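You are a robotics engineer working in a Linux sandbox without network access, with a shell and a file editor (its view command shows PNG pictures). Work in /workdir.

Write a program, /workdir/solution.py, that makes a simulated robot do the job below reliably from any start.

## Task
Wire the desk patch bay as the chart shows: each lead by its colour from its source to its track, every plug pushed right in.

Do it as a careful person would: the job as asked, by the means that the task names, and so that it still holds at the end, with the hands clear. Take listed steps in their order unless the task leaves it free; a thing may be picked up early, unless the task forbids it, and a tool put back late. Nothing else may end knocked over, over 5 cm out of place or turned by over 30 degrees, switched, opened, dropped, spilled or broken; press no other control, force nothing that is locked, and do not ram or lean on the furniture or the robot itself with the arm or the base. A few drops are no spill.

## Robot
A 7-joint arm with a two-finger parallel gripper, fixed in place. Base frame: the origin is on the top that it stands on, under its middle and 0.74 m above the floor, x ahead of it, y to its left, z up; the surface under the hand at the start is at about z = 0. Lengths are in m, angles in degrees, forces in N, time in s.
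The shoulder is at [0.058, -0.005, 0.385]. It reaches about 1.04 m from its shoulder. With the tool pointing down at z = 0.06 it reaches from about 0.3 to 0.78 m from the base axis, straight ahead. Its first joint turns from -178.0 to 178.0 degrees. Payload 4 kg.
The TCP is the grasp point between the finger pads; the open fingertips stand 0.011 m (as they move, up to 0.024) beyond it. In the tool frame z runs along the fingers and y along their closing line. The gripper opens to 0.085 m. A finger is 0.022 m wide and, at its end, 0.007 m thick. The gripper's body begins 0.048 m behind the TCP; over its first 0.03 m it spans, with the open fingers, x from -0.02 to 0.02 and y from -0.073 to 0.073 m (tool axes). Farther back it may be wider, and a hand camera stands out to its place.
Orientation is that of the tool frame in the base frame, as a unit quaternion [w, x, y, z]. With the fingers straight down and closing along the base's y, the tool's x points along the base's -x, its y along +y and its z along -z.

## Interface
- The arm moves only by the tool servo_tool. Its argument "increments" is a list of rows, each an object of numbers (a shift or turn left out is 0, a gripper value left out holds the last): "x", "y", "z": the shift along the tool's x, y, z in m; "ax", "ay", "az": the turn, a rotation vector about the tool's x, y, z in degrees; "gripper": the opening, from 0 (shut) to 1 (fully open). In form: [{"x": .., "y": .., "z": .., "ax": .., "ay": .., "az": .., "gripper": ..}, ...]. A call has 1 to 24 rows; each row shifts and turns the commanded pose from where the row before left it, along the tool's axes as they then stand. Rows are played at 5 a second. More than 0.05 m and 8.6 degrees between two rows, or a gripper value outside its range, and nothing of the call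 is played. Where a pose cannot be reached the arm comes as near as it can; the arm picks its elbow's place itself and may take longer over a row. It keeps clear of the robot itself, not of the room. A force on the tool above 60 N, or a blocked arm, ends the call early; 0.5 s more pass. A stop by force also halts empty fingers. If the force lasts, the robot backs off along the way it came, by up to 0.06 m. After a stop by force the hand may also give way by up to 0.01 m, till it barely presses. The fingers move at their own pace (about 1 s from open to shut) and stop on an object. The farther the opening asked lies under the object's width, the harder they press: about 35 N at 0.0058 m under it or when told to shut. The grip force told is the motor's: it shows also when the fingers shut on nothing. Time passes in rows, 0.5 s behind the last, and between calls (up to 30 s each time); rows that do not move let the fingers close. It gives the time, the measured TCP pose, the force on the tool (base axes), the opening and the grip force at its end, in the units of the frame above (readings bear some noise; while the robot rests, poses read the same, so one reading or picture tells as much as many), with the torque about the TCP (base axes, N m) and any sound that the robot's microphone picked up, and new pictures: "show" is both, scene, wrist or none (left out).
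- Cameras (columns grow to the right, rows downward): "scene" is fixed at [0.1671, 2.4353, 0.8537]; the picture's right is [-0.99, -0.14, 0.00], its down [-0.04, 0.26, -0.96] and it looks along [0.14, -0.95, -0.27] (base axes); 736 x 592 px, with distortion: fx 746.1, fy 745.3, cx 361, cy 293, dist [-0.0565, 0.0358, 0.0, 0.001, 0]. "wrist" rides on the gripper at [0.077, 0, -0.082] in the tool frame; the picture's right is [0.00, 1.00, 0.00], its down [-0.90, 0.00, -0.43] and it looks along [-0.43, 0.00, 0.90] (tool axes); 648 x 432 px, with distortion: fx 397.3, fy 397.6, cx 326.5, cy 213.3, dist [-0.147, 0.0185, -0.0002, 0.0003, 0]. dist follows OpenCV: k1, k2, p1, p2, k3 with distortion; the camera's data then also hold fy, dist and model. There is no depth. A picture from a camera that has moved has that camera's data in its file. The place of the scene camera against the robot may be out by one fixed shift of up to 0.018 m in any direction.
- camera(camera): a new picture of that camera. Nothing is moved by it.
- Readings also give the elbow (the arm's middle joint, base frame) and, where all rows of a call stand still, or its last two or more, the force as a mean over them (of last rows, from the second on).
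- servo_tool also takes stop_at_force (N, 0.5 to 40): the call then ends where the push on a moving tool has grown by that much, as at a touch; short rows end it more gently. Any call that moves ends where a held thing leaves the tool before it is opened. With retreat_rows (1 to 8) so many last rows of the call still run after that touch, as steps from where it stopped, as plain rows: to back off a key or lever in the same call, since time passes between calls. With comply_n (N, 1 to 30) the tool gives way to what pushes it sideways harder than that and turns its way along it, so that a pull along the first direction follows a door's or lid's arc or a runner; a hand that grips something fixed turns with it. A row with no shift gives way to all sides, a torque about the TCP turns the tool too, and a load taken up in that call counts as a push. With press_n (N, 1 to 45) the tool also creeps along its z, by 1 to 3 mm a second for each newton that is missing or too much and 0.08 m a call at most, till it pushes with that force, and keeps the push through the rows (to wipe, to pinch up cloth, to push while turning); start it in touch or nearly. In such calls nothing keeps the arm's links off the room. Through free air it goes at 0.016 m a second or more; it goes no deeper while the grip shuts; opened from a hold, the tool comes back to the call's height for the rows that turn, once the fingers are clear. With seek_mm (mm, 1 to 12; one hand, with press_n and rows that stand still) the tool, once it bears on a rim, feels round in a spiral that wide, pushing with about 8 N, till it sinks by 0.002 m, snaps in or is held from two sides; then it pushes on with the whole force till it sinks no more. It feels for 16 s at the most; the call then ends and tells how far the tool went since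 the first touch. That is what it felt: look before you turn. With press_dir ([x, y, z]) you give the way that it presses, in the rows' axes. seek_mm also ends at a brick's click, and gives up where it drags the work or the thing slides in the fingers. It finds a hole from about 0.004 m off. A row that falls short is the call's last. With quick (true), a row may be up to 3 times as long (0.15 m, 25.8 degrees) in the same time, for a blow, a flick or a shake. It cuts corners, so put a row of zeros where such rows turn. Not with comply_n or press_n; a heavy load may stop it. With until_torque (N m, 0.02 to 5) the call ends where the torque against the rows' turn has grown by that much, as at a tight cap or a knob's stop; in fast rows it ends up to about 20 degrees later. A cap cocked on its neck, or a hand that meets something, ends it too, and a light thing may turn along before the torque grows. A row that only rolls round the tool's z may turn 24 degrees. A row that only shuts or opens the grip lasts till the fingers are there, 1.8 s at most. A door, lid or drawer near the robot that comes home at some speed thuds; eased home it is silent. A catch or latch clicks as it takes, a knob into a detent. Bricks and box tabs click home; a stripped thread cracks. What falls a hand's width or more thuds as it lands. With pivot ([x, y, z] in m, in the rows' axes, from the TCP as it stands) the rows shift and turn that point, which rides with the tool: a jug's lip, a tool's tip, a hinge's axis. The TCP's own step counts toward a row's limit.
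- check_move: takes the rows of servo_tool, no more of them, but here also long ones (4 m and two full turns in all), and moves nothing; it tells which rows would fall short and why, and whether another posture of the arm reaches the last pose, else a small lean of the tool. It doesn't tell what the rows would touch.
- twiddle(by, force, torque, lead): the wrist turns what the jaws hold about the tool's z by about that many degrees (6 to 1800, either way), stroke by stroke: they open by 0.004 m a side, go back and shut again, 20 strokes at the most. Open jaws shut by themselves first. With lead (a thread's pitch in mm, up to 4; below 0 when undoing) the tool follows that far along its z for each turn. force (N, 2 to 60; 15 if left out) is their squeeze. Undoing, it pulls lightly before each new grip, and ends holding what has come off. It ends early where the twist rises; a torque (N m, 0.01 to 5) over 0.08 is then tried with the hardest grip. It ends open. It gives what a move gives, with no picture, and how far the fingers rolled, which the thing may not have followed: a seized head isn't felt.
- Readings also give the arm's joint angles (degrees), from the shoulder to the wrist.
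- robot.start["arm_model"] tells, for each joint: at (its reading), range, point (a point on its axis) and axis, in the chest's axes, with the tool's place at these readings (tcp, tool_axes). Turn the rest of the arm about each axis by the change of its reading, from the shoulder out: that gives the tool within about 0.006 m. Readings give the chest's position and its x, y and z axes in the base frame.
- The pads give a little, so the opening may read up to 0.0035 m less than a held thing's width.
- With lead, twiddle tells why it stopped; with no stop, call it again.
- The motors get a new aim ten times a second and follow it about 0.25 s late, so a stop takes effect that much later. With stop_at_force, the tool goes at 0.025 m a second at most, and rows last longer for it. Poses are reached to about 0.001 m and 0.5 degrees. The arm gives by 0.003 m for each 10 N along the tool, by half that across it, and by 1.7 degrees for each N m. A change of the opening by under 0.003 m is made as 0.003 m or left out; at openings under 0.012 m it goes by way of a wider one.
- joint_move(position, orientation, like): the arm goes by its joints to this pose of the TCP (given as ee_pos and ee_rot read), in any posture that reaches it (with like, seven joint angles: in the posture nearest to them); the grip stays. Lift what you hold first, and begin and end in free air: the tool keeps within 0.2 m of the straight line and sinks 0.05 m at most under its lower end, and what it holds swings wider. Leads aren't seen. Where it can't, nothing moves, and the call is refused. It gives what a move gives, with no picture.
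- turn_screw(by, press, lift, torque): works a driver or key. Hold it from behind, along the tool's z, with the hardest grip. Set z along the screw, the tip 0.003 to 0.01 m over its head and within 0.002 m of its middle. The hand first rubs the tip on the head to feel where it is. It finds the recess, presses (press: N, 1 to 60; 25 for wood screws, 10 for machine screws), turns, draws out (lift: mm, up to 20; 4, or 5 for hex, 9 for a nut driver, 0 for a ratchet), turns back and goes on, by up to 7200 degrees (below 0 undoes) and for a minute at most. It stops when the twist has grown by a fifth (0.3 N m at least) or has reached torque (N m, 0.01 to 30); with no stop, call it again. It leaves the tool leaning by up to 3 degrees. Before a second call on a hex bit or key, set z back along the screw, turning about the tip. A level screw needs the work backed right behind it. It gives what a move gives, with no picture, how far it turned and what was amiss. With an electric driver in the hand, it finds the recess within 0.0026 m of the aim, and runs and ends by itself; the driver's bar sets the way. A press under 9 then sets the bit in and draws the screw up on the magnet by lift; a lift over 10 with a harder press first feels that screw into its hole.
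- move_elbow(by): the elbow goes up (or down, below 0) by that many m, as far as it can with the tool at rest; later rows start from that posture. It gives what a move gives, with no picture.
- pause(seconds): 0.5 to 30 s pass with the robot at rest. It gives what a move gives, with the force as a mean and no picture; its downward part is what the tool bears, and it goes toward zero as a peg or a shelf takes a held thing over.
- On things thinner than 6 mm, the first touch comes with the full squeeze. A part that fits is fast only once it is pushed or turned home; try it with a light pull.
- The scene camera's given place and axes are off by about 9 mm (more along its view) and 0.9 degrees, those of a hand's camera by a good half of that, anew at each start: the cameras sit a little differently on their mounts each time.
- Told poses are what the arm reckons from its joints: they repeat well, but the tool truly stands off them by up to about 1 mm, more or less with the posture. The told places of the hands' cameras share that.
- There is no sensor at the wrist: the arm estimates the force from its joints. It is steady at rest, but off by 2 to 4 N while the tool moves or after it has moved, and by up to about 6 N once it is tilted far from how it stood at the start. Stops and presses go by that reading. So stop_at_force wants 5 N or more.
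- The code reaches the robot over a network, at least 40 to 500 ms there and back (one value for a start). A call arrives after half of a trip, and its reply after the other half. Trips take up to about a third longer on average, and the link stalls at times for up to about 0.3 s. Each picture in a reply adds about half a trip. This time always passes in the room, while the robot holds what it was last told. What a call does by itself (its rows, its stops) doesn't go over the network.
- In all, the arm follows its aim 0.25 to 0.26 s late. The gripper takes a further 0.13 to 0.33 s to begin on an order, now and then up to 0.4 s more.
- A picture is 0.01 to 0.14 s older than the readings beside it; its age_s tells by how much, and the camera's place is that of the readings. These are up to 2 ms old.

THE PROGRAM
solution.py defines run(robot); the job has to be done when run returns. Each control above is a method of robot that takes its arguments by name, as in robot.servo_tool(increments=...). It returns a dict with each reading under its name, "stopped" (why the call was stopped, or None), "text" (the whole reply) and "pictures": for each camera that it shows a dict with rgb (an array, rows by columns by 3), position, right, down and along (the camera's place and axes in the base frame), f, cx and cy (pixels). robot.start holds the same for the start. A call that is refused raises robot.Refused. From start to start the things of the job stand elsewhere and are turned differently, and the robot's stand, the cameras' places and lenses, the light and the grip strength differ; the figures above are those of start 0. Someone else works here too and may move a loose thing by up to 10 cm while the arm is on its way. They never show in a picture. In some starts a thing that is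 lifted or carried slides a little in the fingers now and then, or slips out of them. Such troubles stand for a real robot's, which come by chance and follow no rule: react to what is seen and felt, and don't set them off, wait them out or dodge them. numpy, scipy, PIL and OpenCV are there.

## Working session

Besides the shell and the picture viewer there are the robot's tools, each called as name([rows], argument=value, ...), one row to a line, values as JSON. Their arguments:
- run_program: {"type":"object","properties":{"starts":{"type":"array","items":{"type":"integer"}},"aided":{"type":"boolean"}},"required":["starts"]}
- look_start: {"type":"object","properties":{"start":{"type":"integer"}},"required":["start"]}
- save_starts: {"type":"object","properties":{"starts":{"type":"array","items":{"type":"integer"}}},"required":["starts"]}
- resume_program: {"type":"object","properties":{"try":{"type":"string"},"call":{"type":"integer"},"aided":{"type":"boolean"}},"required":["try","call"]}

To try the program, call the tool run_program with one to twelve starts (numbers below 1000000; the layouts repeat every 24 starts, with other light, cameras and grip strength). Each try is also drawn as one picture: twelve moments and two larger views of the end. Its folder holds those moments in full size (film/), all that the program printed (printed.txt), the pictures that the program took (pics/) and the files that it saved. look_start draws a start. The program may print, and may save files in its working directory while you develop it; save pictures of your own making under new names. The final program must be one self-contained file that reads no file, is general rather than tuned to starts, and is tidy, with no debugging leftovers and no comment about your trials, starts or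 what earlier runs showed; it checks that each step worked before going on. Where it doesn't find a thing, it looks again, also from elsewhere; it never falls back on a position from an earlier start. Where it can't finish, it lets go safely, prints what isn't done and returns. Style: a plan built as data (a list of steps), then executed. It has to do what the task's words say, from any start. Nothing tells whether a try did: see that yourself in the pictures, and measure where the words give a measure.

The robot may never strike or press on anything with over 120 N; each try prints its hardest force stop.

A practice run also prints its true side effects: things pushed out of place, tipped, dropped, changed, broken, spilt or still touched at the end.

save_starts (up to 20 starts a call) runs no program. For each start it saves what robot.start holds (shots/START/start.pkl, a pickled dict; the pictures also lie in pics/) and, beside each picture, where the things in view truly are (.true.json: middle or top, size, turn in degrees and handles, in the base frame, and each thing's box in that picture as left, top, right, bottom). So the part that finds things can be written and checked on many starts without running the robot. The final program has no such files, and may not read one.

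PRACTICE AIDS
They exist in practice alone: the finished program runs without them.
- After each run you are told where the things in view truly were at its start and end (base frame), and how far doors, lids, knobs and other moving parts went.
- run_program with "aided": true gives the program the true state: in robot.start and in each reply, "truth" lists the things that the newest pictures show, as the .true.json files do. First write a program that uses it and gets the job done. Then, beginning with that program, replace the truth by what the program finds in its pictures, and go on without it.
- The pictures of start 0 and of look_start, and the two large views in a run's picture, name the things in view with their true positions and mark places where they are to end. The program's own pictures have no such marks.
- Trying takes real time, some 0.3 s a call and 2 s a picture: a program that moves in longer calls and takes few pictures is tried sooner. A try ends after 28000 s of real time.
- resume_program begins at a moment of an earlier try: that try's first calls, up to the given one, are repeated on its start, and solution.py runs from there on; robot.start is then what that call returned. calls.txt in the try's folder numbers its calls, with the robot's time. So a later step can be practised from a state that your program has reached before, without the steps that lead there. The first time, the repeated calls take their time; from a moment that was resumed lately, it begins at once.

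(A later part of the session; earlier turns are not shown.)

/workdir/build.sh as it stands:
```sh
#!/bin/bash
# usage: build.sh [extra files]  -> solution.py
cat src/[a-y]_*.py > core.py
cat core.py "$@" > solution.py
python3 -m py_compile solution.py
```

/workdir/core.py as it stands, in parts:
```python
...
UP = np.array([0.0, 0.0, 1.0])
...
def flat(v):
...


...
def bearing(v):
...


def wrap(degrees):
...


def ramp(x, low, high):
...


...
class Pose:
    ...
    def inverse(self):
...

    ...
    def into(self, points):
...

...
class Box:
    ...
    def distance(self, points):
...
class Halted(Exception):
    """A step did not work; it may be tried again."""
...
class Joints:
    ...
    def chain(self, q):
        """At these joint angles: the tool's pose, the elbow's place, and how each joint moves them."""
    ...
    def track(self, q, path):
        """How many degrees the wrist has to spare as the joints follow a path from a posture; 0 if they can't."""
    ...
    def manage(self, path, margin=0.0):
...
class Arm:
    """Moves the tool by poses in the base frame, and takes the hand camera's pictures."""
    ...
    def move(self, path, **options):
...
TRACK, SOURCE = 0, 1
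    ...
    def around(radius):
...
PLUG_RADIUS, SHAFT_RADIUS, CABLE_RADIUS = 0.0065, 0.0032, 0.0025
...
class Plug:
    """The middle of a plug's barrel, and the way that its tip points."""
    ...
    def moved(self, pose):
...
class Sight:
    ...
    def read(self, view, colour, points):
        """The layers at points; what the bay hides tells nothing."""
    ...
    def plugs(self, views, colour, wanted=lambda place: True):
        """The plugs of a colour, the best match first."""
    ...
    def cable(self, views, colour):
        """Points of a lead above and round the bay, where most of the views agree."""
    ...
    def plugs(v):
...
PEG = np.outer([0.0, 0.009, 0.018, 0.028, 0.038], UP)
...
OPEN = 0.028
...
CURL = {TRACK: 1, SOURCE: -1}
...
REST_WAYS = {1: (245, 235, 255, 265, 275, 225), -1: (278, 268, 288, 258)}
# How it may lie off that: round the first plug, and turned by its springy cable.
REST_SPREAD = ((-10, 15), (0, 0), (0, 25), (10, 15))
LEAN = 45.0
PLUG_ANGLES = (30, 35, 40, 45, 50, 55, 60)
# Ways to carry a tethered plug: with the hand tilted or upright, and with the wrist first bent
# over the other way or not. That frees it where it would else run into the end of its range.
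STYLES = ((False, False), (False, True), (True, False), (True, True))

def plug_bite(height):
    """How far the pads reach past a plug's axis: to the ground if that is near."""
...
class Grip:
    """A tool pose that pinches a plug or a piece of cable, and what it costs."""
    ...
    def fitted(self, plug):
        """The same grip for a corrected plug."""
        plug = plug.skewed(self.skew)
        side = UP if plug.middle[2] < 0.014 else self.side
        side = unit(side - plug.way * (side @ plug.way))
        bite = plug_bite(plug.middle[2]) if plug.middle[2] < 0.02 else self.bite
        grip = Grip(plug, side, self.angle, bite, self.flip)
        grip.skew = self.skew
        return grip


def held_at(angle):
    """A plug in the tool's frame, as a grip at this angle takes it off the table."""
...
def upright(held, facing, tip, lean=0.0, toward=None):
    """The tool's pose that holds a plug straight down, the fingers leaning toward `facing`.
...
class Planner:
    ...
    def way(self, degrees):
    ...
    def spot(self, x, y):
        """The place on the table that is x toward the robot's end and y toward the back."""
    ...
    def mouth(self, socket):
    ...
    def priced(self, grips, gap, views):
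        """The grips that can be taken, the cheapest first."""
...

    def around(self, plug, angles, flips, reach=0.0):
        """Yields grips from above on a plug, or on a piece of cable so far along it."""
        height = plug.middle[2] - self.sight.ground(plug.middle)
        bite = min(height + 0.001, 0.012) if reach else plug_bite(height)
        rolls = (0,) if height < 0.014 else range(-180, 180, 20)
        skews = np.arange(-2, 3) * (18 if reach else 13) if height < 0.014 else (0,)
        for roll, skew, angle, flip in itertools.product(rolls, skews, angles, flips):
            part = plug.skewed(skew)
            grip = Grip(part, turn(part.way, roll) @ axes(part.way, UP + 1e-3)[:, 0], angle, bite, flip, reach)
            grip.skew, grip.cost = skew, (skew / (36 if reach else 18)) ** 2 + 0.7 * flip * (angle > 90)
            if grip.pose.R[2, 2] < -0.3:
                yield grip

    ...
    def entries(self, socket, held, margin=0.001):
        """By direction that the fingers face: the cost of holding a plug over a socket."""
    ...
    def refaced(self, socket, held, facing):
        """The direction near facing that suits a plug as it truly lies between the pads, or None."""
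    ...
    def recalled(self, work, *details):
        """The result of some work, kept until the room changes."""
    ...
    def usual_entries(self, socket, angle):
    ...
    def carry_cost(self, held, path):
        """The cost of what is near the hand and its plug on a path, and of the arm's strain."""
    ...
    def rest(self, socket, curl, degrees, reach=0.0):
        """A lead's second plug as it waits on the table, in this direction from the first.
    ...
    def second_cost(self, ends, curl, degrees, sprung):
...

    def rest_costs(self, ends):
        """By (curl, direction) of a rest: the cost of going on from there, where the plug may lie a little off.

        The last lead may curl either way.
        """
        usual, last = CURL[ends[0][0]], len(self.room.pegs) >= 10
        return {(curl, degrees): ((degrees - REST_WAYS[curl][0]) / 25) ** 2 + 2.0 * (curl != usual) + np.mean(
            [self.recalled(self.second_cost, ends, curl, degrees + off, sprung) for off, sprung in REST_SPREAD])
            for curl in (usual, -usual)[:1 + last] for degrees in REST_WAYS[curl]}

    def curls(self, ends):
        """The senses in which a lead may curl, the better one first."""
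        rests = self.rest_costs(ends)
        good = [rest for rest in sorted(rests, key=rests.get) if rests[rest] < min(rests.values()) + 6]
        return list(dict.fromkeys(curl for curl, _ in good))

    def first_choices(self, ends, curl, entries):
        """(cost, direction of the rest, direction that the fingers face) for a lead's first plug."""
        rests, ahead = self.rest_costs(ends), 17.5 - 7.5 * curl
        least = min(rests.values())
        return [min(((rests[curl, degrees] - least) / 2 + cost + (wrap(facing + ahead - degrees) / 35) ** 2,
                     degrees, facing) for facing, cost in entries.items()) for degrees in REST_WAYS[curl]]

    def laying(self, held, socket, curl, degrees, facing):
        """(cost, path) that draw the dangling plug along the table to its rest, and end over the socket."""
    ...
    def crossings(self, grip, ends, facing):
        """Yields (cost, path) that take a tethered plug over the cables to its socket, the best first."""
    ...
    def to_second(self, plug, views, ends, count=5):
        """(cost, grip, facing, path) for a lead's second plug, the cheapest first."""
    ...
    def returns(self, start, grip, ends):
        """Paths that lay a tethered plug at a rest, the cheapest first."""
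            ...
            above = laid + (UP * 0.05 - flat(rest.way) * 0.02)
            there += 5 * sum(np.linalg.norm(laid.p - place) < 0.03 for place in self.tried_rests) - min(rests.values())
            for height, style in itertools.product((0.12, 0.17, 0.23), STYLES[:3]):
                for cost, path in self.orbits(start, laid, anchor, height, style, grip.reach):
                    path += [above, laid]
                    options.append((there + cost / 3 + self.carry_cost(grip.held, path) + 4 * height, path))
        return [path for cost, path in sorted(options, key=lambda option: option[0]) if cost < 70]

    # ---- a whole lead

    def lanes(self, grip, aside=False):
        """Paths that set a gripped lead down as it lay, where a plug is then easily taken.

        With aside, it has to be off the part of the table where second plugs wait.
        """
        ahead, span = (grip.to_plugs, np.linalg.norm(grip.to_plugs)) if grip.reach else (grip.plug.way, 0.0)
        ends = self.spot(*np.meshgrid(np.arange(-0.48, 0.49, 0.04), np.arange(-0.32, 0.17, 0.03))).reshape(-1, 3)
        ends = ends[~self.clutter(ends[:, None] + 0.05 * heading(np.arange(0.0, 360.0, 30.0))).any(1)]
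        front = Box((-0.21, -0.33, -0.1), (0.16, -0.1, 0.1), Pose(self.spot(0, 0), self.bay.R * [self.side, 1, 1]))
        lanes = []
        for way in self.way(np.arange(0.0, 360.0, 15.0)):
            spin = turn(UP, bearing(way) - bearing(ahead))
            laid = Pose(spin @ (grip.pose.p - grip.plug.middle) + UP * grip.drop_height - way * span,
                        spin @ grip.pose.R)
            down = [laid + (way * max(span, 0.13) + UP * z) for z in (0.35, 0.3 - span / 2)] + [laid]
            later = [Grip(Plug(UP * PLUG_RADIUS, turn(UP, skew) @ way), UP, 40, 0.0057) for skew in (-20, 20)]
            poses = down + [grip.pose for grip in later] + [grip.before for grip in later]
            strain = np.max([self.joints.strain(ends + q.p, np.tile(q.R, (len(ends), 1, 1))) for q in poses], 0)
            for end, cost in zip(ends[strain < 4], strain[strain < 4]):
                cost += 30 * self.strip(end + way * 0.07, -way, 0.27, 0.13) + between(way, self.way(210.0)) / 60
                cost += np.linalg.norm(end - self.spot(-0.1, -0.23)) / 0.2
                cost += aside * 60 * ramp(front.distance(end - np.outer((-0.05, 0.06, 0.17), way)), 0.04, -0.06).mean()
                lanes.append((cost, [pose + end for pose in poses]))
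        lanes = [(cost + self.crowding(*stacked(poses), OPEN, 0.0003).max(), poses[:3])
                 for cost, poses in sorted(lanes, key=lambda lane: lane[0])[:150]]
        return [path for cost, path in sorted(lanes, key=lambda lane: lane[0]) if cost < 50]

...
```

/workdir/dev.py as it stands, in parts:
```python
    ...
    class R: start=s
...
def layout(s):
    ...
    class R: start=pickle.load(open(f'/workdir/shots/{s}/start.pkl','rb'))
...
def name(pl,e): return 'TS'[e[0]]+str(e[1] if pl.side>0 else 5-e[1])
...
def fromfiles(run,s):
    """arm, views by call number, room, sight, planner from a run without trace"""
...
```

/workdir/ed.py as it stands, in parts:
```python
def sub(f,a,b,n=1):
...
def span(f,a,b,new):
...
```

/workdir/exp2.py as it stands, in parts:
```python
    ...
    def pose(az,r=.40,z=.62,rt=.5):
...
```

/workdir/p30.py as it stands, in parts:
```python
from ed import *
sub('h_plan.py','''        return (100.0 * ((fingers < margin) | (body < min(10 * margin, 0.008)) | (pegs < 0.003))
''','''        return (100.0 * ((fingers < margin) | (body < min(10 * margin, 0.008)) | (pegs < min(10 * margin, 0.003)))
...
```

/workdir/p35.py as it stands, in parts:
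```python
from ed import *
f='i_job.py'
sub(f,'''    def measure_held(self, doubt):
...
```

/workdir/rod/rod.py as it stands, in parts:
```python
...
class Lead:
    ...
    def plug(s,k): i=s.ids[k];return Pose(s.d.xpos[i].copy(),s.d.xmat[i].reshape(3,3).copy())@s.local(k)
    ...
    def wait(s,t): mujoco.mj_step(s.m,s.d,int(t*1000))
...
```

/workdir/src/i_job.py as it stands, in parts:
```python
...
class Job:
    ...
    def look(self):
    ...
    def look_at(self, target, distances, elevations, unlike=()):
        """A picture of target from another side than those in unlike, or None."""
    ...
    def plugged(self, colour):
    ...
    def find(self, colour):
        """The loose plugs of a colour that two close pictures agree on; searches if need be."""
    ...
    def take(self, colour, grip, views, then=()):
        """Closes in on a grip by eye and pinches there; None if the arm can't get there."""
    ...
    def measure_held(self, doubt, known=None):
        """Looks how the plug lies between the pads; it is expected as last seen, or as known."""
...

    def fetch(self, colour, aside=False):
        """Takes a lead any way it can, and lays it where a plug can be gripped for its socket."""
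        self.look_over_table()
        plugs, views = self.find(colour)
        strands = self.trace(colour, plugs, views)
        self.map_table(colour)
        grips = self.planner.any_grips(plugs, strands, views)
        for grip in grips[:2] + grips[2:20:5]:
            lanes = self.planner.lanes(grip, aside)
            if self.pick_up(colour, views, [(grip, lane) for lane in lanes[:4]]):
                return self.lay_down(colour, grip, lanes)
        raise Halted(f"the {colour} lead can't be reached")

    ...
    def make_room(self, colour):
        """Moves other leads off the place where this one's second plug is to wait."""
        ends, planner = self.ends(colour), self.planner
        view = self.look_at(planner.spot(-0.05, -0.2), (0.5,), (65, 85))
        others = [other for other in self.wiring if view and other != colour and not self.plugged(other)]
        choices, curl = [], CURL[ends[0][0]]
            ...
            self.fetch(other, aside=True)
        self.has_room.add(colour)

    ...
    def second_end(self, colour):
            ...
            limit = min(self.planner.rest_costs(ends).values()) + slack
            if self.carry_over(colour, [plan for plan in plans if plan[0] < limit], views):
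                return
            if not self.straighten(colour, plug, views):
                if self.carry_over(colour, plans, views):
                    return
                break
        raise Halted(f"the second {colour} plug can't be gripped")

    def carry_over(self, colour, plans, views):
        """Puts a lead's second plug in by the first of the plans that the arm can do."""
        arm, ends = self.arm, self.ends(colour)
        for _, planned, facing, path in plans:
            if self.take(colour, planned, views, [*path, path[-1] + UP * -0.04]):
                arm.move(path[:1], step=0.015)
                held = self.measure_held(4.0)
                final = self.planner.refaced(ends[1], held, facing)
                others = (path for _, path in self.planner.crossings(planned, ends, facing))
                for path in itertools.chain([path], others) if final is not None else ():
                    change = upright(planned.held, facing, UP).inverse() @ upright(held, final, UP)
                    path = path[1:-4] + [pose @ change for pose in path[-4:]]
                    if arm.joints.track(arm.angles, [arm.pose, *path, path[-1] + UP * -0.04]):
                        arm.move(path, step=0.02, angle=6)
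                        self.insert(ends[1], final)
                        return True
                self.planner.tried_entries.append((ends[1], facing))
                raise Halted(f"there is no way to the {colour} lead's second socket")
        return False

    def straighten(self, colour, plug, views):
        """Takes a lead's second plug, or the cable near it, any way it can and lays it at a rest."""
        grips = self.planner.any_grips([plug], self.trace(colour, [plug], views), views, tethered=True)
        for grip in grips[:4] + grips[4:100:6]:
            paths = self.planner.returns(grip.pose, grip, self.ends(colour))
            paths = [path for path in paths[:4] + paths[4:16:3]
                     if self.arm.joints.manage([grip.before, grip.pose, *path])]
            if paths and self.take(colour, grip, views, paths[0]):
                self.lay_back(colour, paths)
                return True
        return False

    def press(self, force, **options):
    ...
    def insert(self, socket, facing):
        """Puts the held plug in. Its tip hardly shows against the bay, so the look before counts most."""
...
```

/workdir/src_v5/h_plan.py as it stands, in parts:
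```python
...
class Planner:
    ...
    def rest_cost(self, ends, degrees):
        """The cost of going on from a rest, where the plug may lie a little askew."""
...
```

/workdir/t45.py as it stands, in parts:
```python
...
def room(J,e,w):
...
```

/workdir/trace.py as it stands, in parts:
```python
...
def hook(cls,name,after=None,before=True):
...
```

View /workdir/v/a.png

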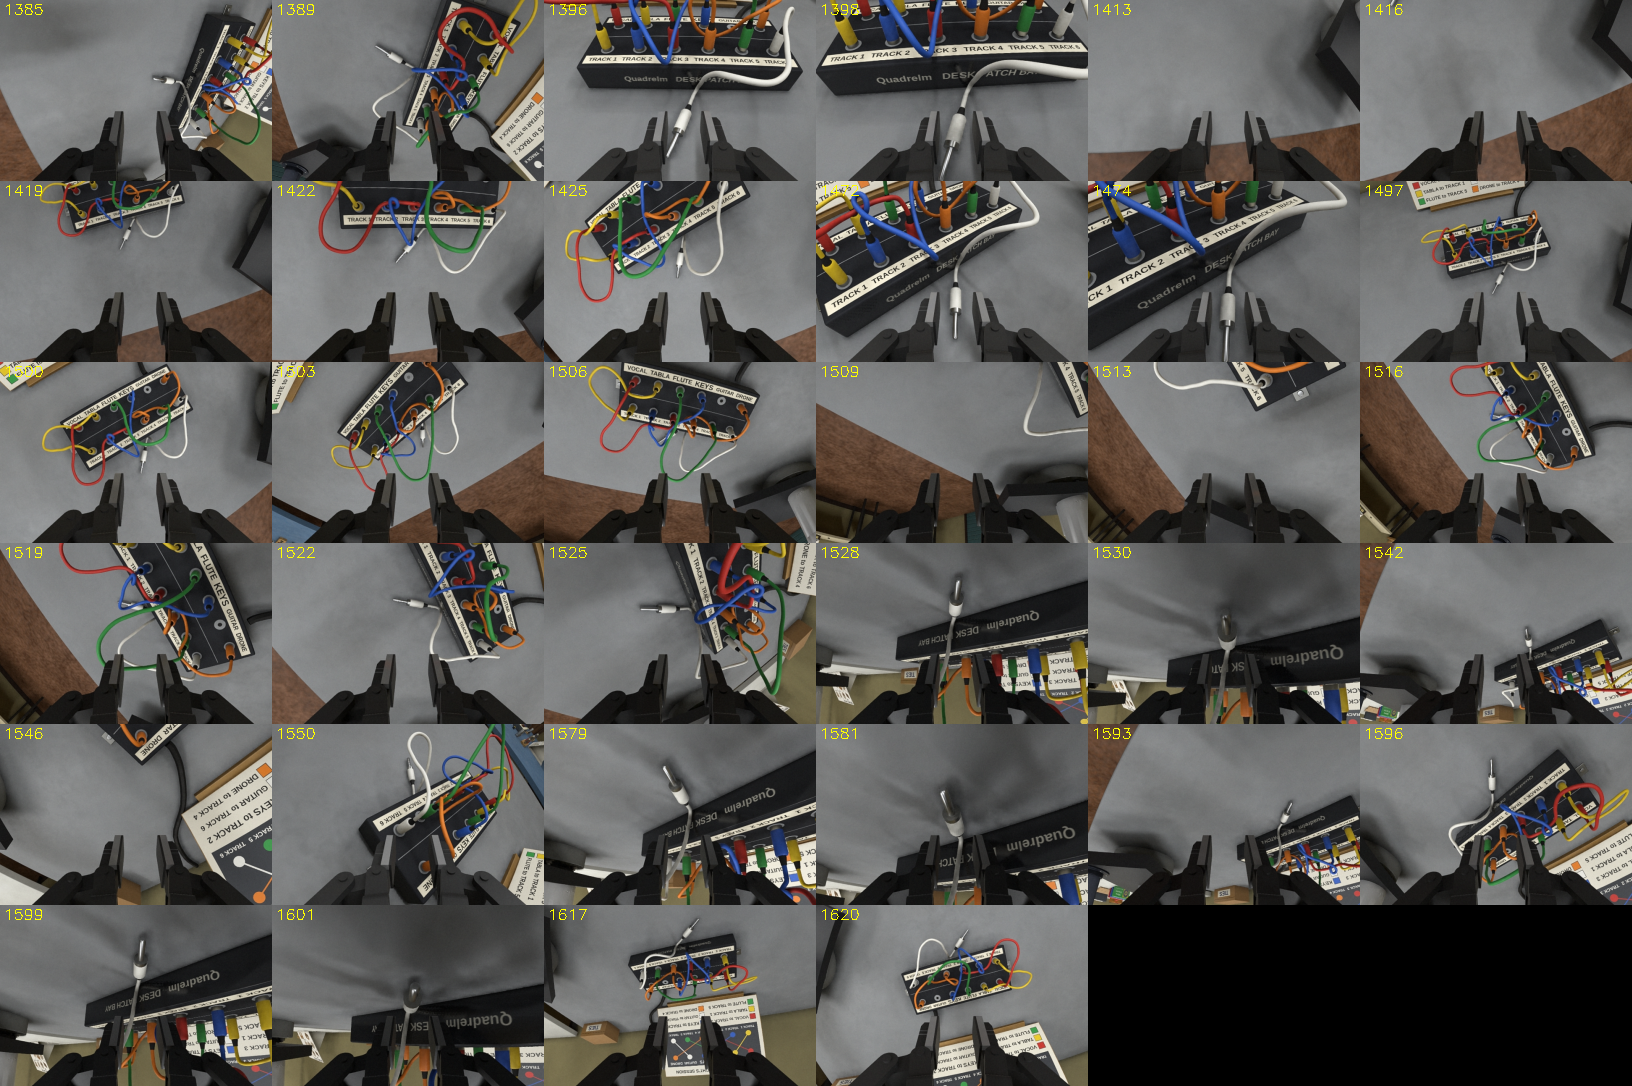

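```bash
cd /workdir && cat > p36.py <<'EOF'
from ed import *
f='h_plan.py'
sub(f,'''        bite = plug_bite(plug.middle[2]) if plug.middle[2] < 0.02 else self.bite
''','''        bite = self.bite + plug_bite(plug.middle[2]) - plug_bite(self.plug.middle[2])
''')
sub(f,'''PLUG_ANGLES = (30, 35, 40, 45, 50, 55, 60)
''','''PLUG_ANGLES = (30, 35, 40, 45, 50, 55, 60)
# Steep grips, and by how much less they bite, so that the plug can swivel at the pads' corner.
STEEP = ((60, 0.0), (68, 0.0014), (75, 0.0027))
''')
sub(f,'def around(self, plug, angles, flips, reach=0.0):','def around(self, plug, angles, flips, reach=0.0, less=0.0):')
sub(f,'if reach else plug_bite(height)\n','if reach else plug_bite(height) - less\n')
sub(f,'''    # ---- a whole lead
''','''    def rolls(self, plug, views, ends):
        """Yields (grip, path, plan) for a second plug that can only be taken steeply.

        The path lays it at a rest, and its last four poses roll the hand down over it, so that it
        swivels between the pads. The plan is one of to_second from there.
        """
        grips = [grip for angle, less in STEEP for grip in self.around(plug, (angle,), (False,), less=less)]
        onward = {}
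        for grip in self.priced(grips, OPEN, views)[:5]:
            paths = self.returns(grip.pose, grip, ends)
            for path in paths[:4] + paths[4:22:3]:
                laid = grip.held.moved(path[-1])
                place = tuple(np.round(laid.middle[:2], 2))
                if place not in onward:
                    onward[place] = self.to_second(Plug(flat(laid.middle) + UP * PLUG_RADIUS, laid.way), (), ends)
                for plan in (plan for plan in onward[place] if plan[1].angle < 50):
                    slanted = plan[1]
                    roll = [Grip(slanted.plug, UP, angle, bite).pose for angle, bite in np.linspace(
                        (grip.angle, min(grip.bite, slanted.bite)), (slanted.angle, slanted.bite), 4)]
                    whole = [*path[:-1], roll[0] + UP * 0.01, *roll]
                    if self.joints.manage([grip.before, grip.pose, *whole, *plan[3]]):
                        yield grip, whole, plan
                        break

    # ---- a whole lead
''')
f='i_job.py'
span(f,'            if self.carry_over(colour, [plan for','    def straighten(','''            if self.carry_over(colour, [plan for plan in plans if plan[0] < limit], views):
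                return
            if self.planner.tried_rests and self.roll_over(colour, plug, views):
                return
            if not self.straighten(colour, plug, views):
                if self.carry_over(colour, plans, views):
                    return
                break
        raise Halted(f"the second {colour} plug can't be gripped")

    def carry_over(self, colour, plans, views):
        """Puts a lead's second plug in by the first of the plans that the arm can do."""
        for _, planned, facing, path in plans:
            if self.take(colour, planned, views, [*path, path[-1] + UP * -0.04]):
                self.cross(colour, planned, facing, path)
                return True
        return False

    def roll_over(self, colour, plug, views):
        """Puts in a second plug that springs away when it is let go: the grip is slanted without opening it."""
        rolls = self.planner.rolls(plug, views, self.ends(colour))
        for steep, roll, (_, planned, facing, path) in itertools.islice(rolls, 4):
            grip = self.take(colour, steep, views, [*roll, *path])
            if grip:
                self.arm.move(roll[:-4], step=0.02, angle=6)
                self.arm.move(roll[-4:], step=0.005, angle=5)
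                grip.held, grip.angle = planned.held, planned.angle
                self.cross(colour, planned, facing, path)
                return True
        return False

    def cross(self, colour, planned, facing, path):
        """Carries the held second plug to its socket, on a path that is fitted to how it is held, and puts it in."""
        arm, ends = self.arm, self.ends(colour)
        arm.move(path[:1], step=0.015)
        held = self.measure_held(4.0)
        final = self.planner.refaced(ends[1], held, facing)
        others = (path for _, path in self.planner.crossings(planned, ends, facing))
        for path in itertools.chain([path], others) if final is not None else ():
            change = upright(planned.held, facing, UP).inverse() @ upright(held, final, UP)
            path = path[1:-4] + [pose @ change for pose in path[-4:]]
            if arm.joints.track(arm.angles, [arm.pose, *path, path[-1] + UP * -0.04]):
                arm.move(path, step=0.02, angle=6)
                return self.insert(ends[1], final)
        self.planner.tried_entries.append((ends[1], facing))
        raise Halted(f"there is no way to the {colour} lead's second socket")

''')
EOF
python3 p36.py && cat src/[a-y]_*.py > core.py
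cat > t90.py <<'EOF'
from dev import *
import core,sys
L=int(sys.argv[1]);arm,room,sight,pl,E=layout(L)
print('chart',pl.bay.into(room.solids['easel'].pose.p),bearing(room.solids['easel'].pose.R[:,0]@pl.bay.R))
for k,e in enumerate(E):
    if k in map(int,sys.argv[2].split(',')):
        pl.known.clear();print(name(pl,e[0]),name(pl,e[1]))
        en=pl.entries(e[0],held_at(40))
        for curl in (1,-1):
            o=[]
            for d in range(0,360,15):
                c=pl.second_cost(e,curl,d,10)
                if c<35:
                    ahead=17.5-7.5*curl
                    fc,f=min((cost+(wrap(f+ahead-d)/35)**2,f) for f,cost in en.items())
                    lc=min([x+pl.carry_cost(held_at(40),p[:-1])+100*(not pl.joints.manage(p)) for x,p in pl.laying(held_at(40),e[0],curl,d,f)])
                    o.append('%d:%.0f(f%d %.0f lay %.0f)'%(d,c,f,fc,lc))
            print('  curl',curl,*o,flush=True)
    for s in e: room.pegs[s]=pl.mouth(s)+PEG
EOF
(OMP_NUM_THREADS=1 timeout 550 python3 t90.py 11 1,2,3 > o1.txt &  OMP_NUM_THREADS=1 timeout 550 python3 t90.py 11 4,5 > o2.txt; wait); cat o1.txt o2.txt
```

```text
chart [-0.0269  0.3174 -0.045 ] -0.25805587712710093
T2 S0
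  curl 1 0:7(f5 0 lay 1) 15:13(f5 0 lay 1) 30:11(f20 0 lay 2) 45:4(f35 0 lay 1) 120:3(f65 2 lay 100) 135:2(f65 3 lay 100) 150:3(f195 3 lay 0) 165:2(f195 2 lay 0) 180:2(f195 1 lay 0) 195:4(f200 0 lay 0) 210:4(f205 0 lay 0) 225:3(f215 0 lay 1) 240:11(f230 0 lay 201) 330:11(f320 0 lay 103) 345:5(f335 0 lay 3)
  curl -1 60:6(f35 0 lay 0) 75:6(f55 0 lay 0) 120:4(f65 1 lay 0) 135:8(f65 2 lay 0) 150:4(f65 3 lay 0) 165:3(f195 3 lay 1) 180:3(f195 2 lay 2) 195:2(f195 1 lay 2) 210:2(f200 0 lay 1) 225:2(f205 0 lay 1) 240:7(f215 0 lay 1) 255:9(f230 0 lay 1)
S3 T1
  curl 1 0:10(f340 0 lay 202) 15:3(f340 1 lay 202) 30:3(f40 0 lay 1) 45:4(f40 0 lay 0) 150:3(f175 1 lay 0) 165:7(f180 1 lay 0) 225:8(f215 0 lay 0) 285:5(f275 0 lay 101) 300:5(f290 0 lay 102) 315:5(f305 0 lay 2) 330:6(f320 0 lay 2) 345:4(f335 0 lay 2)
  curl -1 0:7(f335 0 lay 203) 15:7(f340 0 lay 202) 30:7(f340 1 lay 101) 45:6(f40 0 lay 0) 150:2(f175 2 lay 100) 225:10(f200 0 lay 1) 240:3(f215 0 lay 1) 255:3(f230 0 lay 1) 270:5(f245 0 lay 1) 285:7(f260 0 lay 1) 300:7(f275 0 lay 101) 315:9(f290 0 lay 102) 330:5(f305 0 lay 0) 345:7(f320 0 lay 1)
T4 S2
  curl 1 0:2(f20 1 lay 103) 15:2(f20 0 lay 2) 30:3(f20 0 lay 1) 45:2(f30 0 lay 1) 60:3(f35 0 lay 101) 120:3(f45 4 lay 101) 330:3(f320 0 lay 204) 345:9(f320 0 lay 202)
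  curl -1 0:8(f320 0 lay 308) 75:6(f35 0 lay 101) 120:4(f40 3 lay 1) 225:9(f205 0 lay 201) 345:8(f320 0 lay 203)
chart [-0.0269  0.3174 -0.045 ] -0.25805587712710093
S5 T3
  curl 1 0:7(f340 0 lay 1) 15:7(f340 1 lay 1) 30:6(f40 1 lay 100) 45:7(f40 1 lay 100) 300:12(f290 0 lay 303) 315:12(f305 0 lay 202) 330:12(f320 0 lay 1) 345:12(f335 0 lay 0)
  curl -1 0:10(f335 0 lay 202) 15:10(f340 0 lay 201) 30:10(f340 1 lay 101) 45:11(f40 1 lay 101) 60:9(f40 1 lay 101) 150:10(f165 2 lay 2) 270:14(f245 0 lay 102) 315:8(f290 0 lay 103) 330:8(f305 0 lay 201) 345:10(f320 0 lay 201)
T5 S4
  curl 1 0:8(f295 3 lay 203) 15:2(f295 5 lay 202) 30:1(f295 7 lay 201) 45:1(f295 9 lay 101) 60:1(f295 12 lay 1) 75:16(f180 11 lay 201) 120:6(f180 4 lay 201) 135:17(f180 3 lay 201) 330:3(f290 1 lay 203) 345:3(f295 2 lay 1)
  curl -1 0:7(f295 2 lay 206) 60:6(f295 9 lay 101) 75:4(f295 12 lay 100) 120:3(f180 6 lay 201) 135:18(f180 4 lay 201) 225:4(f200 0 lay 201) 330:8(f290 1 lay 203) 345:7(f290 1 lay 202)
```

View /workdir/shots/11/pics/000_scene.png

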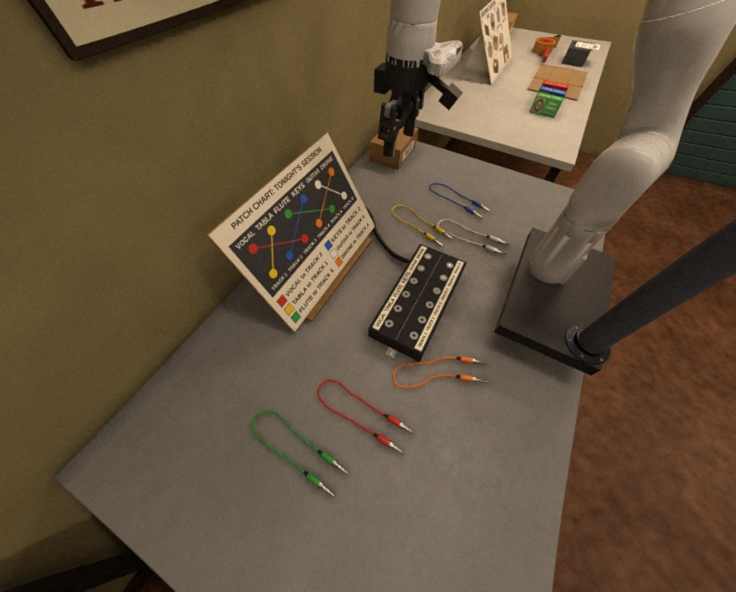

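```bash
cd /workdir && cat > p37.py <<'EOF'
from ed import *
f='h_plan.py'
sub(f,'''# How it may lie off that:''','''# Directions beyond the robot's end, for a bay with too little room in front.
SPARE_WAYS = (345, 0, 15, 30, 45, 60)
# How it may lie off that:''')
span(f,'    def rest_costs(self, ends):','    def curls(','''    def rest_cost(self, ends, curl, degrees):
        """The cost of going on from a rest, where the plug may lie a little off."""
        return np.mean([self.recalled(self.second_cost, ends, curl, degrees + off, sprung)
                        for off, sprung in REST_SPREAD])

    def rest_costs(self, ends):
        """The costs by (curl, direction) of a lead's rests. The last lead may curl either way."""
        usual, last = CURL[ends[0][0]], len(self.room.pegs) >= 10
        costs = {(curl, degrees): ((degrees - REST_WAYS[curl][0]) / 25) ** 2 + 2.0 * (curl != usual)
                 + self.rest_cost(ends, curl, degrees)
                 for curl in (usual, -usual)[:1 + last] for degrees in REST_WAYS[curl]}
        if min(costs.values()) > 24:
            costs.update({(1, degrees): 8 + self.rest_cost(ends, 1, degrees) for degrees in SPARE_WAYS})
        return costs

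''')
sub(f,'''        return [min(((rests[curl, degrees] - least) / 2 + cost + (wrap(facing + ahead - degrees) / 35) ** 2,
                     degrees, facing) for facing, cost in entries.items()) for degrees in REST_WAYS[curl]]
''','''        return [min(((there - least) / 2 + cost + (wrap(facing + ahead - degrees) / 35) ** 2, degrees, facing)
                    for facing, cost in entries.items()) for (sense, degrees), there in rests.items() if sense == curl]
''')
sub(f,'def lanes(self, grip, aside=False):','def lanes(self, grip, aside=None):')
sub(f,'With aside, it has to be off the part of the table where second plugs wait.','With aside, it has to be off those points, and off all the table in front where second plugs wait.')
sub(f,'''                cost += aside * 60 * ramp(front.distance(end - np.outer((-0.05, 0.06, 0.17), way)), 0.04, -0.06).mean()
''','''                if aside is not None:
                    lead = end - np.outer((-0.05, 0.06, 0.17), way)
                    away = np.minimum(front.distance(lead), np.linalg.norm(lead - aside, axis=1) - 0.13)
                    cost += 60 * ramp(away, 0.04, -0.06).mean()
''')
sub(f,'it has to be off those points, and off all the table','it has to be off that place, and off all the table')
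f='i_job.py'
sub(f,'def fetch(self, colour, aside=False):','def fetch(self, colour, aside=None):')
span(f,'        view = self.look_at(planner.spot(-0.05, -0.2)','        self.has_room.add','''        curl = planner.curls(ends)[0]
        rests = planner.first_choices(ends, curl, planner.usual_entries(ends[0], 40))
        spare = min(rests)[1] in SPARE_WAYS
        view = self.look_at(planner.spot(0.3, 0.05) if spare else planner.spot(-0.05, -0.2), (0.5,), (65, 85))
        others = [other for other in self.wiring if view and other != colour and not self.plugged(other)]
        choices = []
        for cost, degrees, _ in rests:
            patch = planner.patch(ends[0], curl, degrees)
            litter = [other for other in others if self.sight.read(view, other, patch)[..., 0].mean() > 0.006]
            choices.append((cost + 2 * len(litter), litter, degrees))
        _, litter, degrees = min(choices)
        for other in litter:
            self.fetch(other, planner.rest(ends[0], curl, degrees).middle)
''')
EOF
python3 p37.py && cat src/[a-y]_*.py > core.py
python3 - <<'EOF'
import re,glob
for f in sorted(glob.glob('/workdir/runs/04[3-9]*/log.txt')):
    v=[min(map(float,re.findall(r'\): ([\d.]+)',l))) for l in open(f) if ' curls ' in l]
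    if v and max(v)>15: print(f,v)
EOF
cat > e31.py <<'EOF'
_order=Job.order
Job.order=lambda s:_order(s)[-1:]
Job.make_room=lambda s,c:s.has_room.add(c)
for n in ('roll_over','cross'): hook(Job,n)
def second_end(s,colour):
    (plug,*_),views=s.find(colour)
    t=time.process_time()
    if not s.roll_over(colour,plug,views): raise Halted('no roll')
Job.second_end=second_end
STEEP=STEEP[2:]
_move=Arm.move
def move(s,path,**k):
    r=_move(s,path,**k)
    if k.get('angle')==5: s.look();log('rolled',s.force,s.pose.p)
Arm.move=move
PATIENCE=420
EOF
cat > t91.py <<'EOF'
from dev import *
arm,view,ns,room,sight,pl=fromfiles('050',55)
W={'red':[2,0],'orange':[3,5],'yellow':[0,1],'green':[4,2],'blue':[1,3],'white':[5,4]}
ends=tuple(sorted(zip((TRACK,SOURCE),W['white']),key=pl.nearness,reverse=True))
for r in (0,1):
    for c in range(6):
        if (r,c)!=ends[1]: room.pegs[r,c]=pl.mouth((r,c))+PEG
V=[view(n) for n in (1497,1500,1503,1506)]
for c in W: (room.tethers if c=='white' else room.cords)[c]=sight.cable(V,c)
V=[view(n) for n in (1519,1522,1525)]
P=sight.plugs(V,'white',lambda p:p[2]<.03);p=P[0];print(pl.bay.into(p.middle),p.way@pl.bay.R)
t=time.time();print(len(pl.to_second(p,V,ends)),time.time()-t)
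for g,path,plan in itertools.islice(pl.rolls(p,V,ends),3): print(g.angle,g.skew,g.cost,g.bite,pl.bay.into(path[-1].p),plan[0],plan[1].angle,time.time()-t,flush=True)
EOF
(OMP_NUM_THREADS=1 timeout 100 python3 t91.py > o1.txt 2>&1 &  OMP_NUM_THREADS=1 timeout 100 python3 t78.py 11 > o2.txt 2>&1; wait); cat o1.txt; grep rests o2.txt; tail -3 o2.txt | grep -i error; grep -n "first_end\|second_end" runs/049_start50/log.txt | head -4
```

```text
/workdir/runs/043_start13/log.txt [2.0, 2.0, 5.9, 5.9, 23.4, 18.3, 2.0, 4.7, 4.7, 9.7]
/workdir/runs/043_start18/log.txt [2.1, 2.1, 5.7, 5.7, 23.6, 3.1, 3.1, 3.1, 24.0, 24.0, 12.7]
/workdir/runs/043_start2/log.txt [2.0, 2.0, 5.9, 5.9, 22.9, 5.4, 5.4, 5.4, 16.3, 5.6, 5.6]
/workdir/runs/043_start6/log.txt [1.8, 1.8, 5.7, 5.7, 5.7, 12.6, 12.6, 2.1, 2.1, 16.8, 16.8, 3.3]
/workdir/runs/043_start9/log.txt [2.1, 2.1, 5.4, 5.4, 2.6, 9.2, 21.8, 21.8, 12.2, 12.2]
/workdir/runs/045_start31/log.txt [1.7, 6.8, 6.8, 19.2, 2.8, 2.8, 2.8, 14.1, 14.1, 6.8, 6.8, 6.6, 6.6, 6.6, 6.6]
/workdir/runs/045_start41/log.txt [2.2, 6.8, 6.8, 13.0, 13.0, 5.0, 5.0, 17.7, 8.6, 18.6]
/workdir/runs/045_start43/log.txt [1.9, 1.9, 1.9, 1.9, 1.9, 1.5, 1.5, 21.3, 19.0, 11.0, 11.0, 23.9, 23.9, 22.3, 22.5, 22.5, 22.0, 22.0, 27.7, 8.5]
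/workdir/runs/045_start45/log.txt [14.3, 14.3, 5.0, 5.0, 4.5, 4.5, 8.0, 8.0, 15.4, 15.4, 15.4, 3.8, 3.8]
/workdir/runs/045_start46/log.txt [1.8, 1.8, 6.7, 6.7, 10.0, 10.0, 3.5, 3.5, 15.6, 15.6, 15.6, 17.8, 8.0, 9.4]
/workdir/runs/045_start47/log.txt [5.2, 5.2, 9.9, 9.9, 9.9, 15.7, 15.7, 2.7, 2.7, 17.8, 17.8, 5.7]
/workdir/runs/048_start43/log.txt [1.8, 1.8, 1.8, 1.6, 1.6, 22.3]
/workdir/runs/049_start48/log.txt [1.8, 1.9, 1.9, 15.5, 15.5, 2.9, 2.9, 14.8, 14.8, 5.3]
/workdir/runs/049_start49/log.txt [3.1, 3.1, 3.1, 5.9, 17.9, 3.6, 3.6, 14.8, 2.9, 2.9]
/workdir/runs/049_start50/log.txt [1.9, 5.4, 5.4, 19.6, 5.5, 5.5, 6.3, 9.9, 9.9]
/workdir/runs/049_start52/log.txt [1.9, 5.5, 17.0, 13.6, 13.6, 3.0, 3.0, 3.0, 11.2, 11.2, 11.2, 16.6, 13.9]
   rests {(-1, 278): 4.2, (-1, 268): 2.2, (-1, 288): 13.3, (-1, 258): 2.4} first [2.2]
   rests {(1, 245): 27.6, (1, 235): 19.4, (1, 255): 35.2, (1, 265): 35.6, (1, 275): 36.4, (1, 225): 4.8} first [1.2]
   rests {(-1, 278): 19.9, (-1, 268): 5.4, (-1, 288): 13.5, (-1, 258): 4.5} first [21.8]
   rests {(1, 245): 35.0, (1, 235): 35.2, (1, 255): 35.2, (1, 265): 35.6, (1, 275): 36.4, (1, 225): 35.6, (1, 345): 15.5, (1, 0): 13.4, (1, 15): 14.8, (1, 30): 10.2, (1, 45): 10.3, (1, 60): 18.5} first [1.3]
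26: 106.6 #54 > first_end white 
71: 329.4 #155 > second_end white 
110: 483.5 #233 > first_end orange 
177: 766.5 #356 > second_end orange 
```

```bash
cd /workdir && sed -i 's/min(costs.values()) > 24/min(costs.values()) > 25/' src/h_plan.py && cat src/[a-y]_*.py > core.py && OMP_NUM_THREADS=1 timeout 170 python3 -u t91.py
```

```text
[-0.0146 -0.109  -0.0385] [-0.6269 -0.779  -0.0126]
0 0.21312260627746582
75 13 17.373566643475296 0.0034332159355644626 [ 0.1053 -0.2524 -0.0192] 6.718187611834793 45 125.2399914264679
75 26 18.053664027765883 0.0034332159355644626 [ 0.1053 -0.2524 -0.0192] 6.718187611834793 45 142.26884078979492
```

```bash
cd /workdir && ./build.sh trace.py e31.py && python3 -m pyflakes core.py 2>&1 | head; awk 'length>120' core.py
```

```text
python3.13: No module named pyflakes
```

run_program(starts=[55,50], aided=true)

```text
start 55: the program ran to its end; ended at 365 s after 187 calls; force stops 0; side effects: none; picture: runs/051_start55/film.png
truly, at the start (base frame, m): red patch lead middle [0.625, 0.416, 0.003]; red plug middle [0.57, 0.52, 0.006], turned -141.0 degrees; red plug middle [0.535, 0.492, 0.006], turned -141.0 degrees; yellow patch lead middle [0.299, 0.085, 0.003]; yellow plug middle [0.22, 0.174, 0.006], turned -125.0 degrees; yellow plug middle [0.195, 0.137, 0.006], turned -125.0 degrees; green patch lead middle [0.801, 0.389, 0.003]; green plug middle [0.754, 0.498, 0.006], turned -145.0 degrees; green plug middle [0.717, 0.472, 0.006], turned -145.0 degrees; blue patch lead middle [0.267, -0.145, 0.005]; blue plug middle [0.162, -0.092, 0.007], turned -107.0 degrees; blue plug middle [0.149, -0.136, 0.007], turned -105.0 degrees; white patch lead middle [0.337, -0.109, 0.006]; white plug middle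 [0.277, -0.004, 0.007], turned -141.0 degrees; white plug middle [0.247, -0.037, 0.007], turned -140.0 degrees; orange patch lead middle [0.645, 0.317, 0.003]
truly, at the end (base frame, m): red patch lead middle [0.625, 0.416, 0.003]; red plug middle [0.57, 0.52, 0.006], turned -141.0 degrees; red plug middle [0.535, 0.492, 0.006], turned -141.0 degrees; yellow patch lead middle [0.299, 0.085, 0.003]; yellow plug middle [0.22, 0.174, 0.006], turned -125.0 degrees; yellow plug middle [0.195, 0.137, 0.006], turned -125.0 degrees; green patch lead middle [0.801, 0.389, 0.003]; green plug middle [0.754, 0.498, 0.006], turned -145.0 degrees; green plug middle [0.717, 0.472, 0.006], turned -145.0 degrees; blue patch lead middle [0.277, -0.106, 0.003]; blue plug middle [0.162, -0.084, 0.007], turned -89.0 degrees; blue plug middle [0.16, -0.135, 0.007], turned -86.0 degrees; white patch lead middle [0.42, 0.161, 0.154]; white plug middle [0.38, 0.129, 0.052], turned 2.0 degrees; white plug middle [0.46, 0.118, 0.052], turned 55.0 degrees; orange patch lead middle [0.645, 0.317, 0.003]

start 50: the program ran to its end; ended at 556 s after 245 calls; force stops 0; side effects: none; picture: runs/051_start50/film.png
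truly, at the start (base frame, m): red patch lead middle [0.39, 0.154, 0.005]; red plug middle [0.272, 0.158, 0.006], turned -81.0 degrees; red plug middle [0.278, 0.119, 0.007], turned -81.0 degrees; yellow patch lead middle [0.688, -0.288, 0.003]; yellow plug middle [0.57, -0.287, 0.006], turned -80.0 degrees; yellow plug middle [0.578, -0.331, 0.006], turned -80.0 degrees; green patch lead middle [0.334, 0.239, 0.003]; green plug middle [0.216, 0.246, 0.006], turned -82.0 degrees; green plug middle [0.222, 0.202, 0.006], turned -82.0 degrees; blue patch lead middle [0.803, -0.395, 0.003]; blue plug middle [0.698, -0.45, 0.006], turned -52.0 degrees; blue plug middle [0.726, -0.485, 0.006], turned -52.0 degrees; white patch lead middle [0.802, -0.229, 0.004]; white plug middle [0.71, -0.301, 0.008], turned -39.0 degrees; white plug middle [0.74, -0.331, 0.006], turned -42.0 degrees; orange patch lead middle [0.384, 0.116, 0.003]
truly, at the end (base frame, m): red patch lead middle [0.39, 0.154, 0.005]; red plug middle [0.272, 0.158, 0.006], turned -81.0 degrees; red plug middle [0.278, 0.119, 0.007], turned -81.0 degrees; yellow patch lead middle [0.416, -0.084, 0.086]; yellow plug middle [0.506, 0.0, 0.052], turned 141.0 degrees; yellow plug middle [0.409, -0.016, 0.052], turned 179.0 degrees; green patch lead middle [0.334, 0.239, 0.003]; green plug middle [0.216, 0.246, 0.006], turned -82.0 degrees; green plug middle [0.222, 0.202, 0.006], turned -82.0 degrees; blue patch lead middle [0.803, -0.395, 0.003]; blue plug middle [0.698, -0.45, 0.006], turned -52.0 degrees; blue plug middle [0.726, -0.485, 0.006], turned -52.0 degrees; white patch lead middle [0.804, -0.231, 0.003]; white plug middle [0.727, -0.315, 0.007], turned -30.0 degrees; white plug middle [0.74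, -0.331, 0.007], turned -42.0 degrees; orange patch lead middle [0.384, 0.116, 0.003]
Setback: put in the second yellow plug: the arm fell short of its way
Not done: put in the second yellow plug: the arm fell short of its way
```

```bash
cd /workdir; for s in 55 50; do echo == $s; sed -n '/> roll_over/,$p' runs/051_start$s/log.txt | grep -v " view " | cut -c1-220 | head -50; done
```

```text
== 55
 239.0 #125 > roll_over white Plug([0.4519 0.3312 0.0113] [ 0.71  0.68 -0.18] 0.89) [V27, V28] 
 239.0 #125 to second [(1.8, 50, 240, 0.15), (1.9, 45, 270, 0.11), (2.1, 45, 260, 0.11), (2.4, 50, 295, 0.15), (2.4, 45, 285, 0.11)] 2.0s
 239.0 #125 > take white Grip( a75 c1.2 Plug([0.4519 0.3312 0.0113] [ 0.71  0.68 -0.18] 0.89) s0) [V27, V28] [Pose([0.45  0.324 0.07 ] z[ 0.06  0.06 -1.  ]), Pose([0.448 0.318 0.08 ] z[ 0.  0. -1.]), Pose([0.433 0.306 0.
 262.2 #128 checked Plug([0.4514 0.3302 0.0088] [ 0.71  0.7  -0.11] 0.90) err [-1.2  1.5  0.4] tilt 83/83
 265.1 #130 checked Plug([0.4503 0.3286 0.0068] [ 0.7   0.71 -0.02] 0.63) err [-2.3  0.2 -0.4] tilt 88/83
 277.8 #136 rolled [-4.3  3.6  6.2] [0.3787 0.35   0.03  ]
 277.8 #136 > cross white Grip( a45 c0.9 Plug([0.3791 0.3649 0.0065] [ 0.08  1.   -0.  ] 1.00) s13) [-0.711  0.704  0.   ] [Pose([0.378 0.34  0.066] z[ 0.06  0.7  -0.71]), Pose([0.378 0.326 0.105] z[ 0.06  0.7  -0.71]), 
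 280.4 #138 in hand Plug([-0.003   0.0007  0.0218] [ 0.94 -0.    0.33] 3.72) 0.0127 err [1.1 0.4 0.1] tilt 115/114
 296.8 #143 > insert [1, 4] [-0.179  0.984  0.   ] 
 297.8 #144 in hand Plug([-0.0034 -0.0007  0.0214] [ 0.95 -0.01  0.3 ] 3.07) 0.0127 err [ 0.2 -0.1  0.3] tilt 1/2
 305.1 #147 in hand Plug([-0.0032 -0.0006  0.0218] [ 0.95 -0.    0.31] 3.31) 0.0127 err [ 1.   0.6 -0.2] tilt 0/0
 314.1 #153 pressed (np.float64(15.3),) [0.4637 0.0965 0.0774] [-3.  -0.9 14.9] 0.0127
 317.9 #155 pressed (np.float64(24.3),) [0.4635 0.0966 0.0666] [-5.   1.9 23.7] 0.0127
 322.8 #159 proud -0.4 [0.052]
 327.3 #162 pinched 0.0043
 331.1 #164 pressed (np.float64(17.5),) [0.464  0.0968 0.0976] [-3.9 -2.  17.7] 0.0049
 334.9 #166 pressed (np.float64(29.1),) [0.4641 0.0962 0.0954] [-4.1 -3.  28.5] 0.0051
 339.6 #170 proud -0.4 [0.052]
== 50
 366.9 #172 > roll_over yellow Plug([ 0.3274 -0.2358  0.0084] [-0.01 -0.99 -0.1 ] 0.89) [V35, V36] 
 366.9 #172 to second [(2.4, 45, 270, 0.15), (2.5, 45, 260, 0.15), (2.8, 45, 270, 0.15), (2.9, 45, 260, 0.15), (2.9, 45, 285, 0.15)] 3.7s
 366.9 #172 > take yellow Grip( a75 c0.5 Plug([ 0.3274 -0.2358  0.0084] [-0.01 -0.99 -0.1 ] 0.89) s0) [V35, V36] [Pose([ 0.331 -0.228  0.07 ] z[-0.   -0.16 -0.99]), Pose([ 0.339 -0.205  0.08 ] z[ 0.  0. -1.]), Pose([ 0.3
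 366.9 #172 travel failed Pose([ 0.327 -0.237  0.1  ] z[-0.   -0.16 -0.99])
 366.9 #172 to second [(2.3, 45, 270, 0.15), (2.3, 45, 270, 0.15), (2.4, 45, 260, 0.15), (2.8, 50, 240, 0.15), (2.9, 45, 285, 0.15)] 3.6s
 366.9 #172 to second [(1.9, 45, 270, 0.11), (2.1, 45, 260, 0.11), (2.2, 45, 270, 0.11), (2.3, 45, 260, 0.11), (2.7, 45, 285, 0.11)] 2.5s
 366.9 #172 > take yellow Grip( a75 c0.5 Plug([ 0.3274 -0.2358  0.0084] [-0.01 -0.99 -0.1 ] 0.89) s0) [V35, V36] [Pose([ 0.331 -0.228  0.07 ] z[-0.   -0.16 -0.99]), Pose([ 0.339 -0.205  0.08 ] z[-0.   -0.16 -0.99]), Pose
 404.3 #175 joint_move True [-67.  18.   0.  83.   0.  25.  99.] [-75.8  18.9 -11.8  83.1  10.5  25.2  90.6]
 407.9 #177 joint_move True [-67.  18.  -0.  83.  -0. -25.  99.] [-61.7  18.2   8.   83.8   3.  -25.5  93.6]
 420.5 #181 joint_move True [ -59.   15.  -31.   89. -164.  -74.  115.] [ -44.9   13.3  -12.8   89.5 -168.9  -72.9  119.2]
 426.6 #185 checked Plug([ 0.3273 -0.2357  0.0083] [-0.01 -1.   -0.1 ] 0.94) err [0.2 0.4 0.1] tilt 84/83
 430.2 #187 checked Plug([ 0.3274 -0.2334  0.0066] [-0.02 -1.   -0.  ] 0.95) err [ 0.2  2.6 -0.5] tilt 89/83
 445.6 #194 rolled [-1.6  0.5  5.4] [ 0.3323 -0.224   0.0285]
 445.6 #194 > cross yellow Grip( a45 c1.2 Plug([ 0.3279 -0.2381  0.0065] [-0.26 -0.97  0.  ] 1.00) s-13) [-0.705 -0.709  0.   ] [Pose([ 0.335 -0.214  0.066] z[-0.18 -0.68 -0.71]), Pose([ 0.409 -0.197  0.145] z[-0.18 -0.6
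 448.7 #196 in hand Plug([-0.0016 -0.      0.0226] [ 0.93 -0.01  0.36] 3.77) 0.013 err [-0.1 -0.8 -0.7] tilt 114/113
 485.2 #212 fell short [   6.7   82.3  -55.7   87.3  -94.4 -117.5  175.3]
 485.2 #212 ! cross the arm fell short of its way
 485.2 #212 > put_down 
 491.6 #214 STOP stopped in row 2: the force on the tool changed by as much as was aske [0.5055, 0.036, 0.1011] [-0.9, 0.2, 2.5]
 505.9 #224 fell short [  12.    76.   -54.8   86.1 -101.5 -118.   175.1]
 515.0 #226 joint_move True [ -43.   20.    0.   80. -102. -118.  175.] [ -38.3   19.7    6.8   80.6 -103.4 -114.   174.1]
 524.5 #229 joint_move True [-43.  20.   0.  80.  -0. -25. 119.] [-45.5  20.2  -3.9  80.   -1.6 -25.3 121.9]
 528.4 #231 joint_move True [-43.  20.   0.  80.   0.  25. 119.] [-40.4  20.    3.6  80.1  -2.8  25.  121. ]
 534.1 #233 joint_move True [24. 24. -0. 81. 25. 88. 63.] [25.2 23.4  2.  80.9 24.9 87.7 63.4]
```

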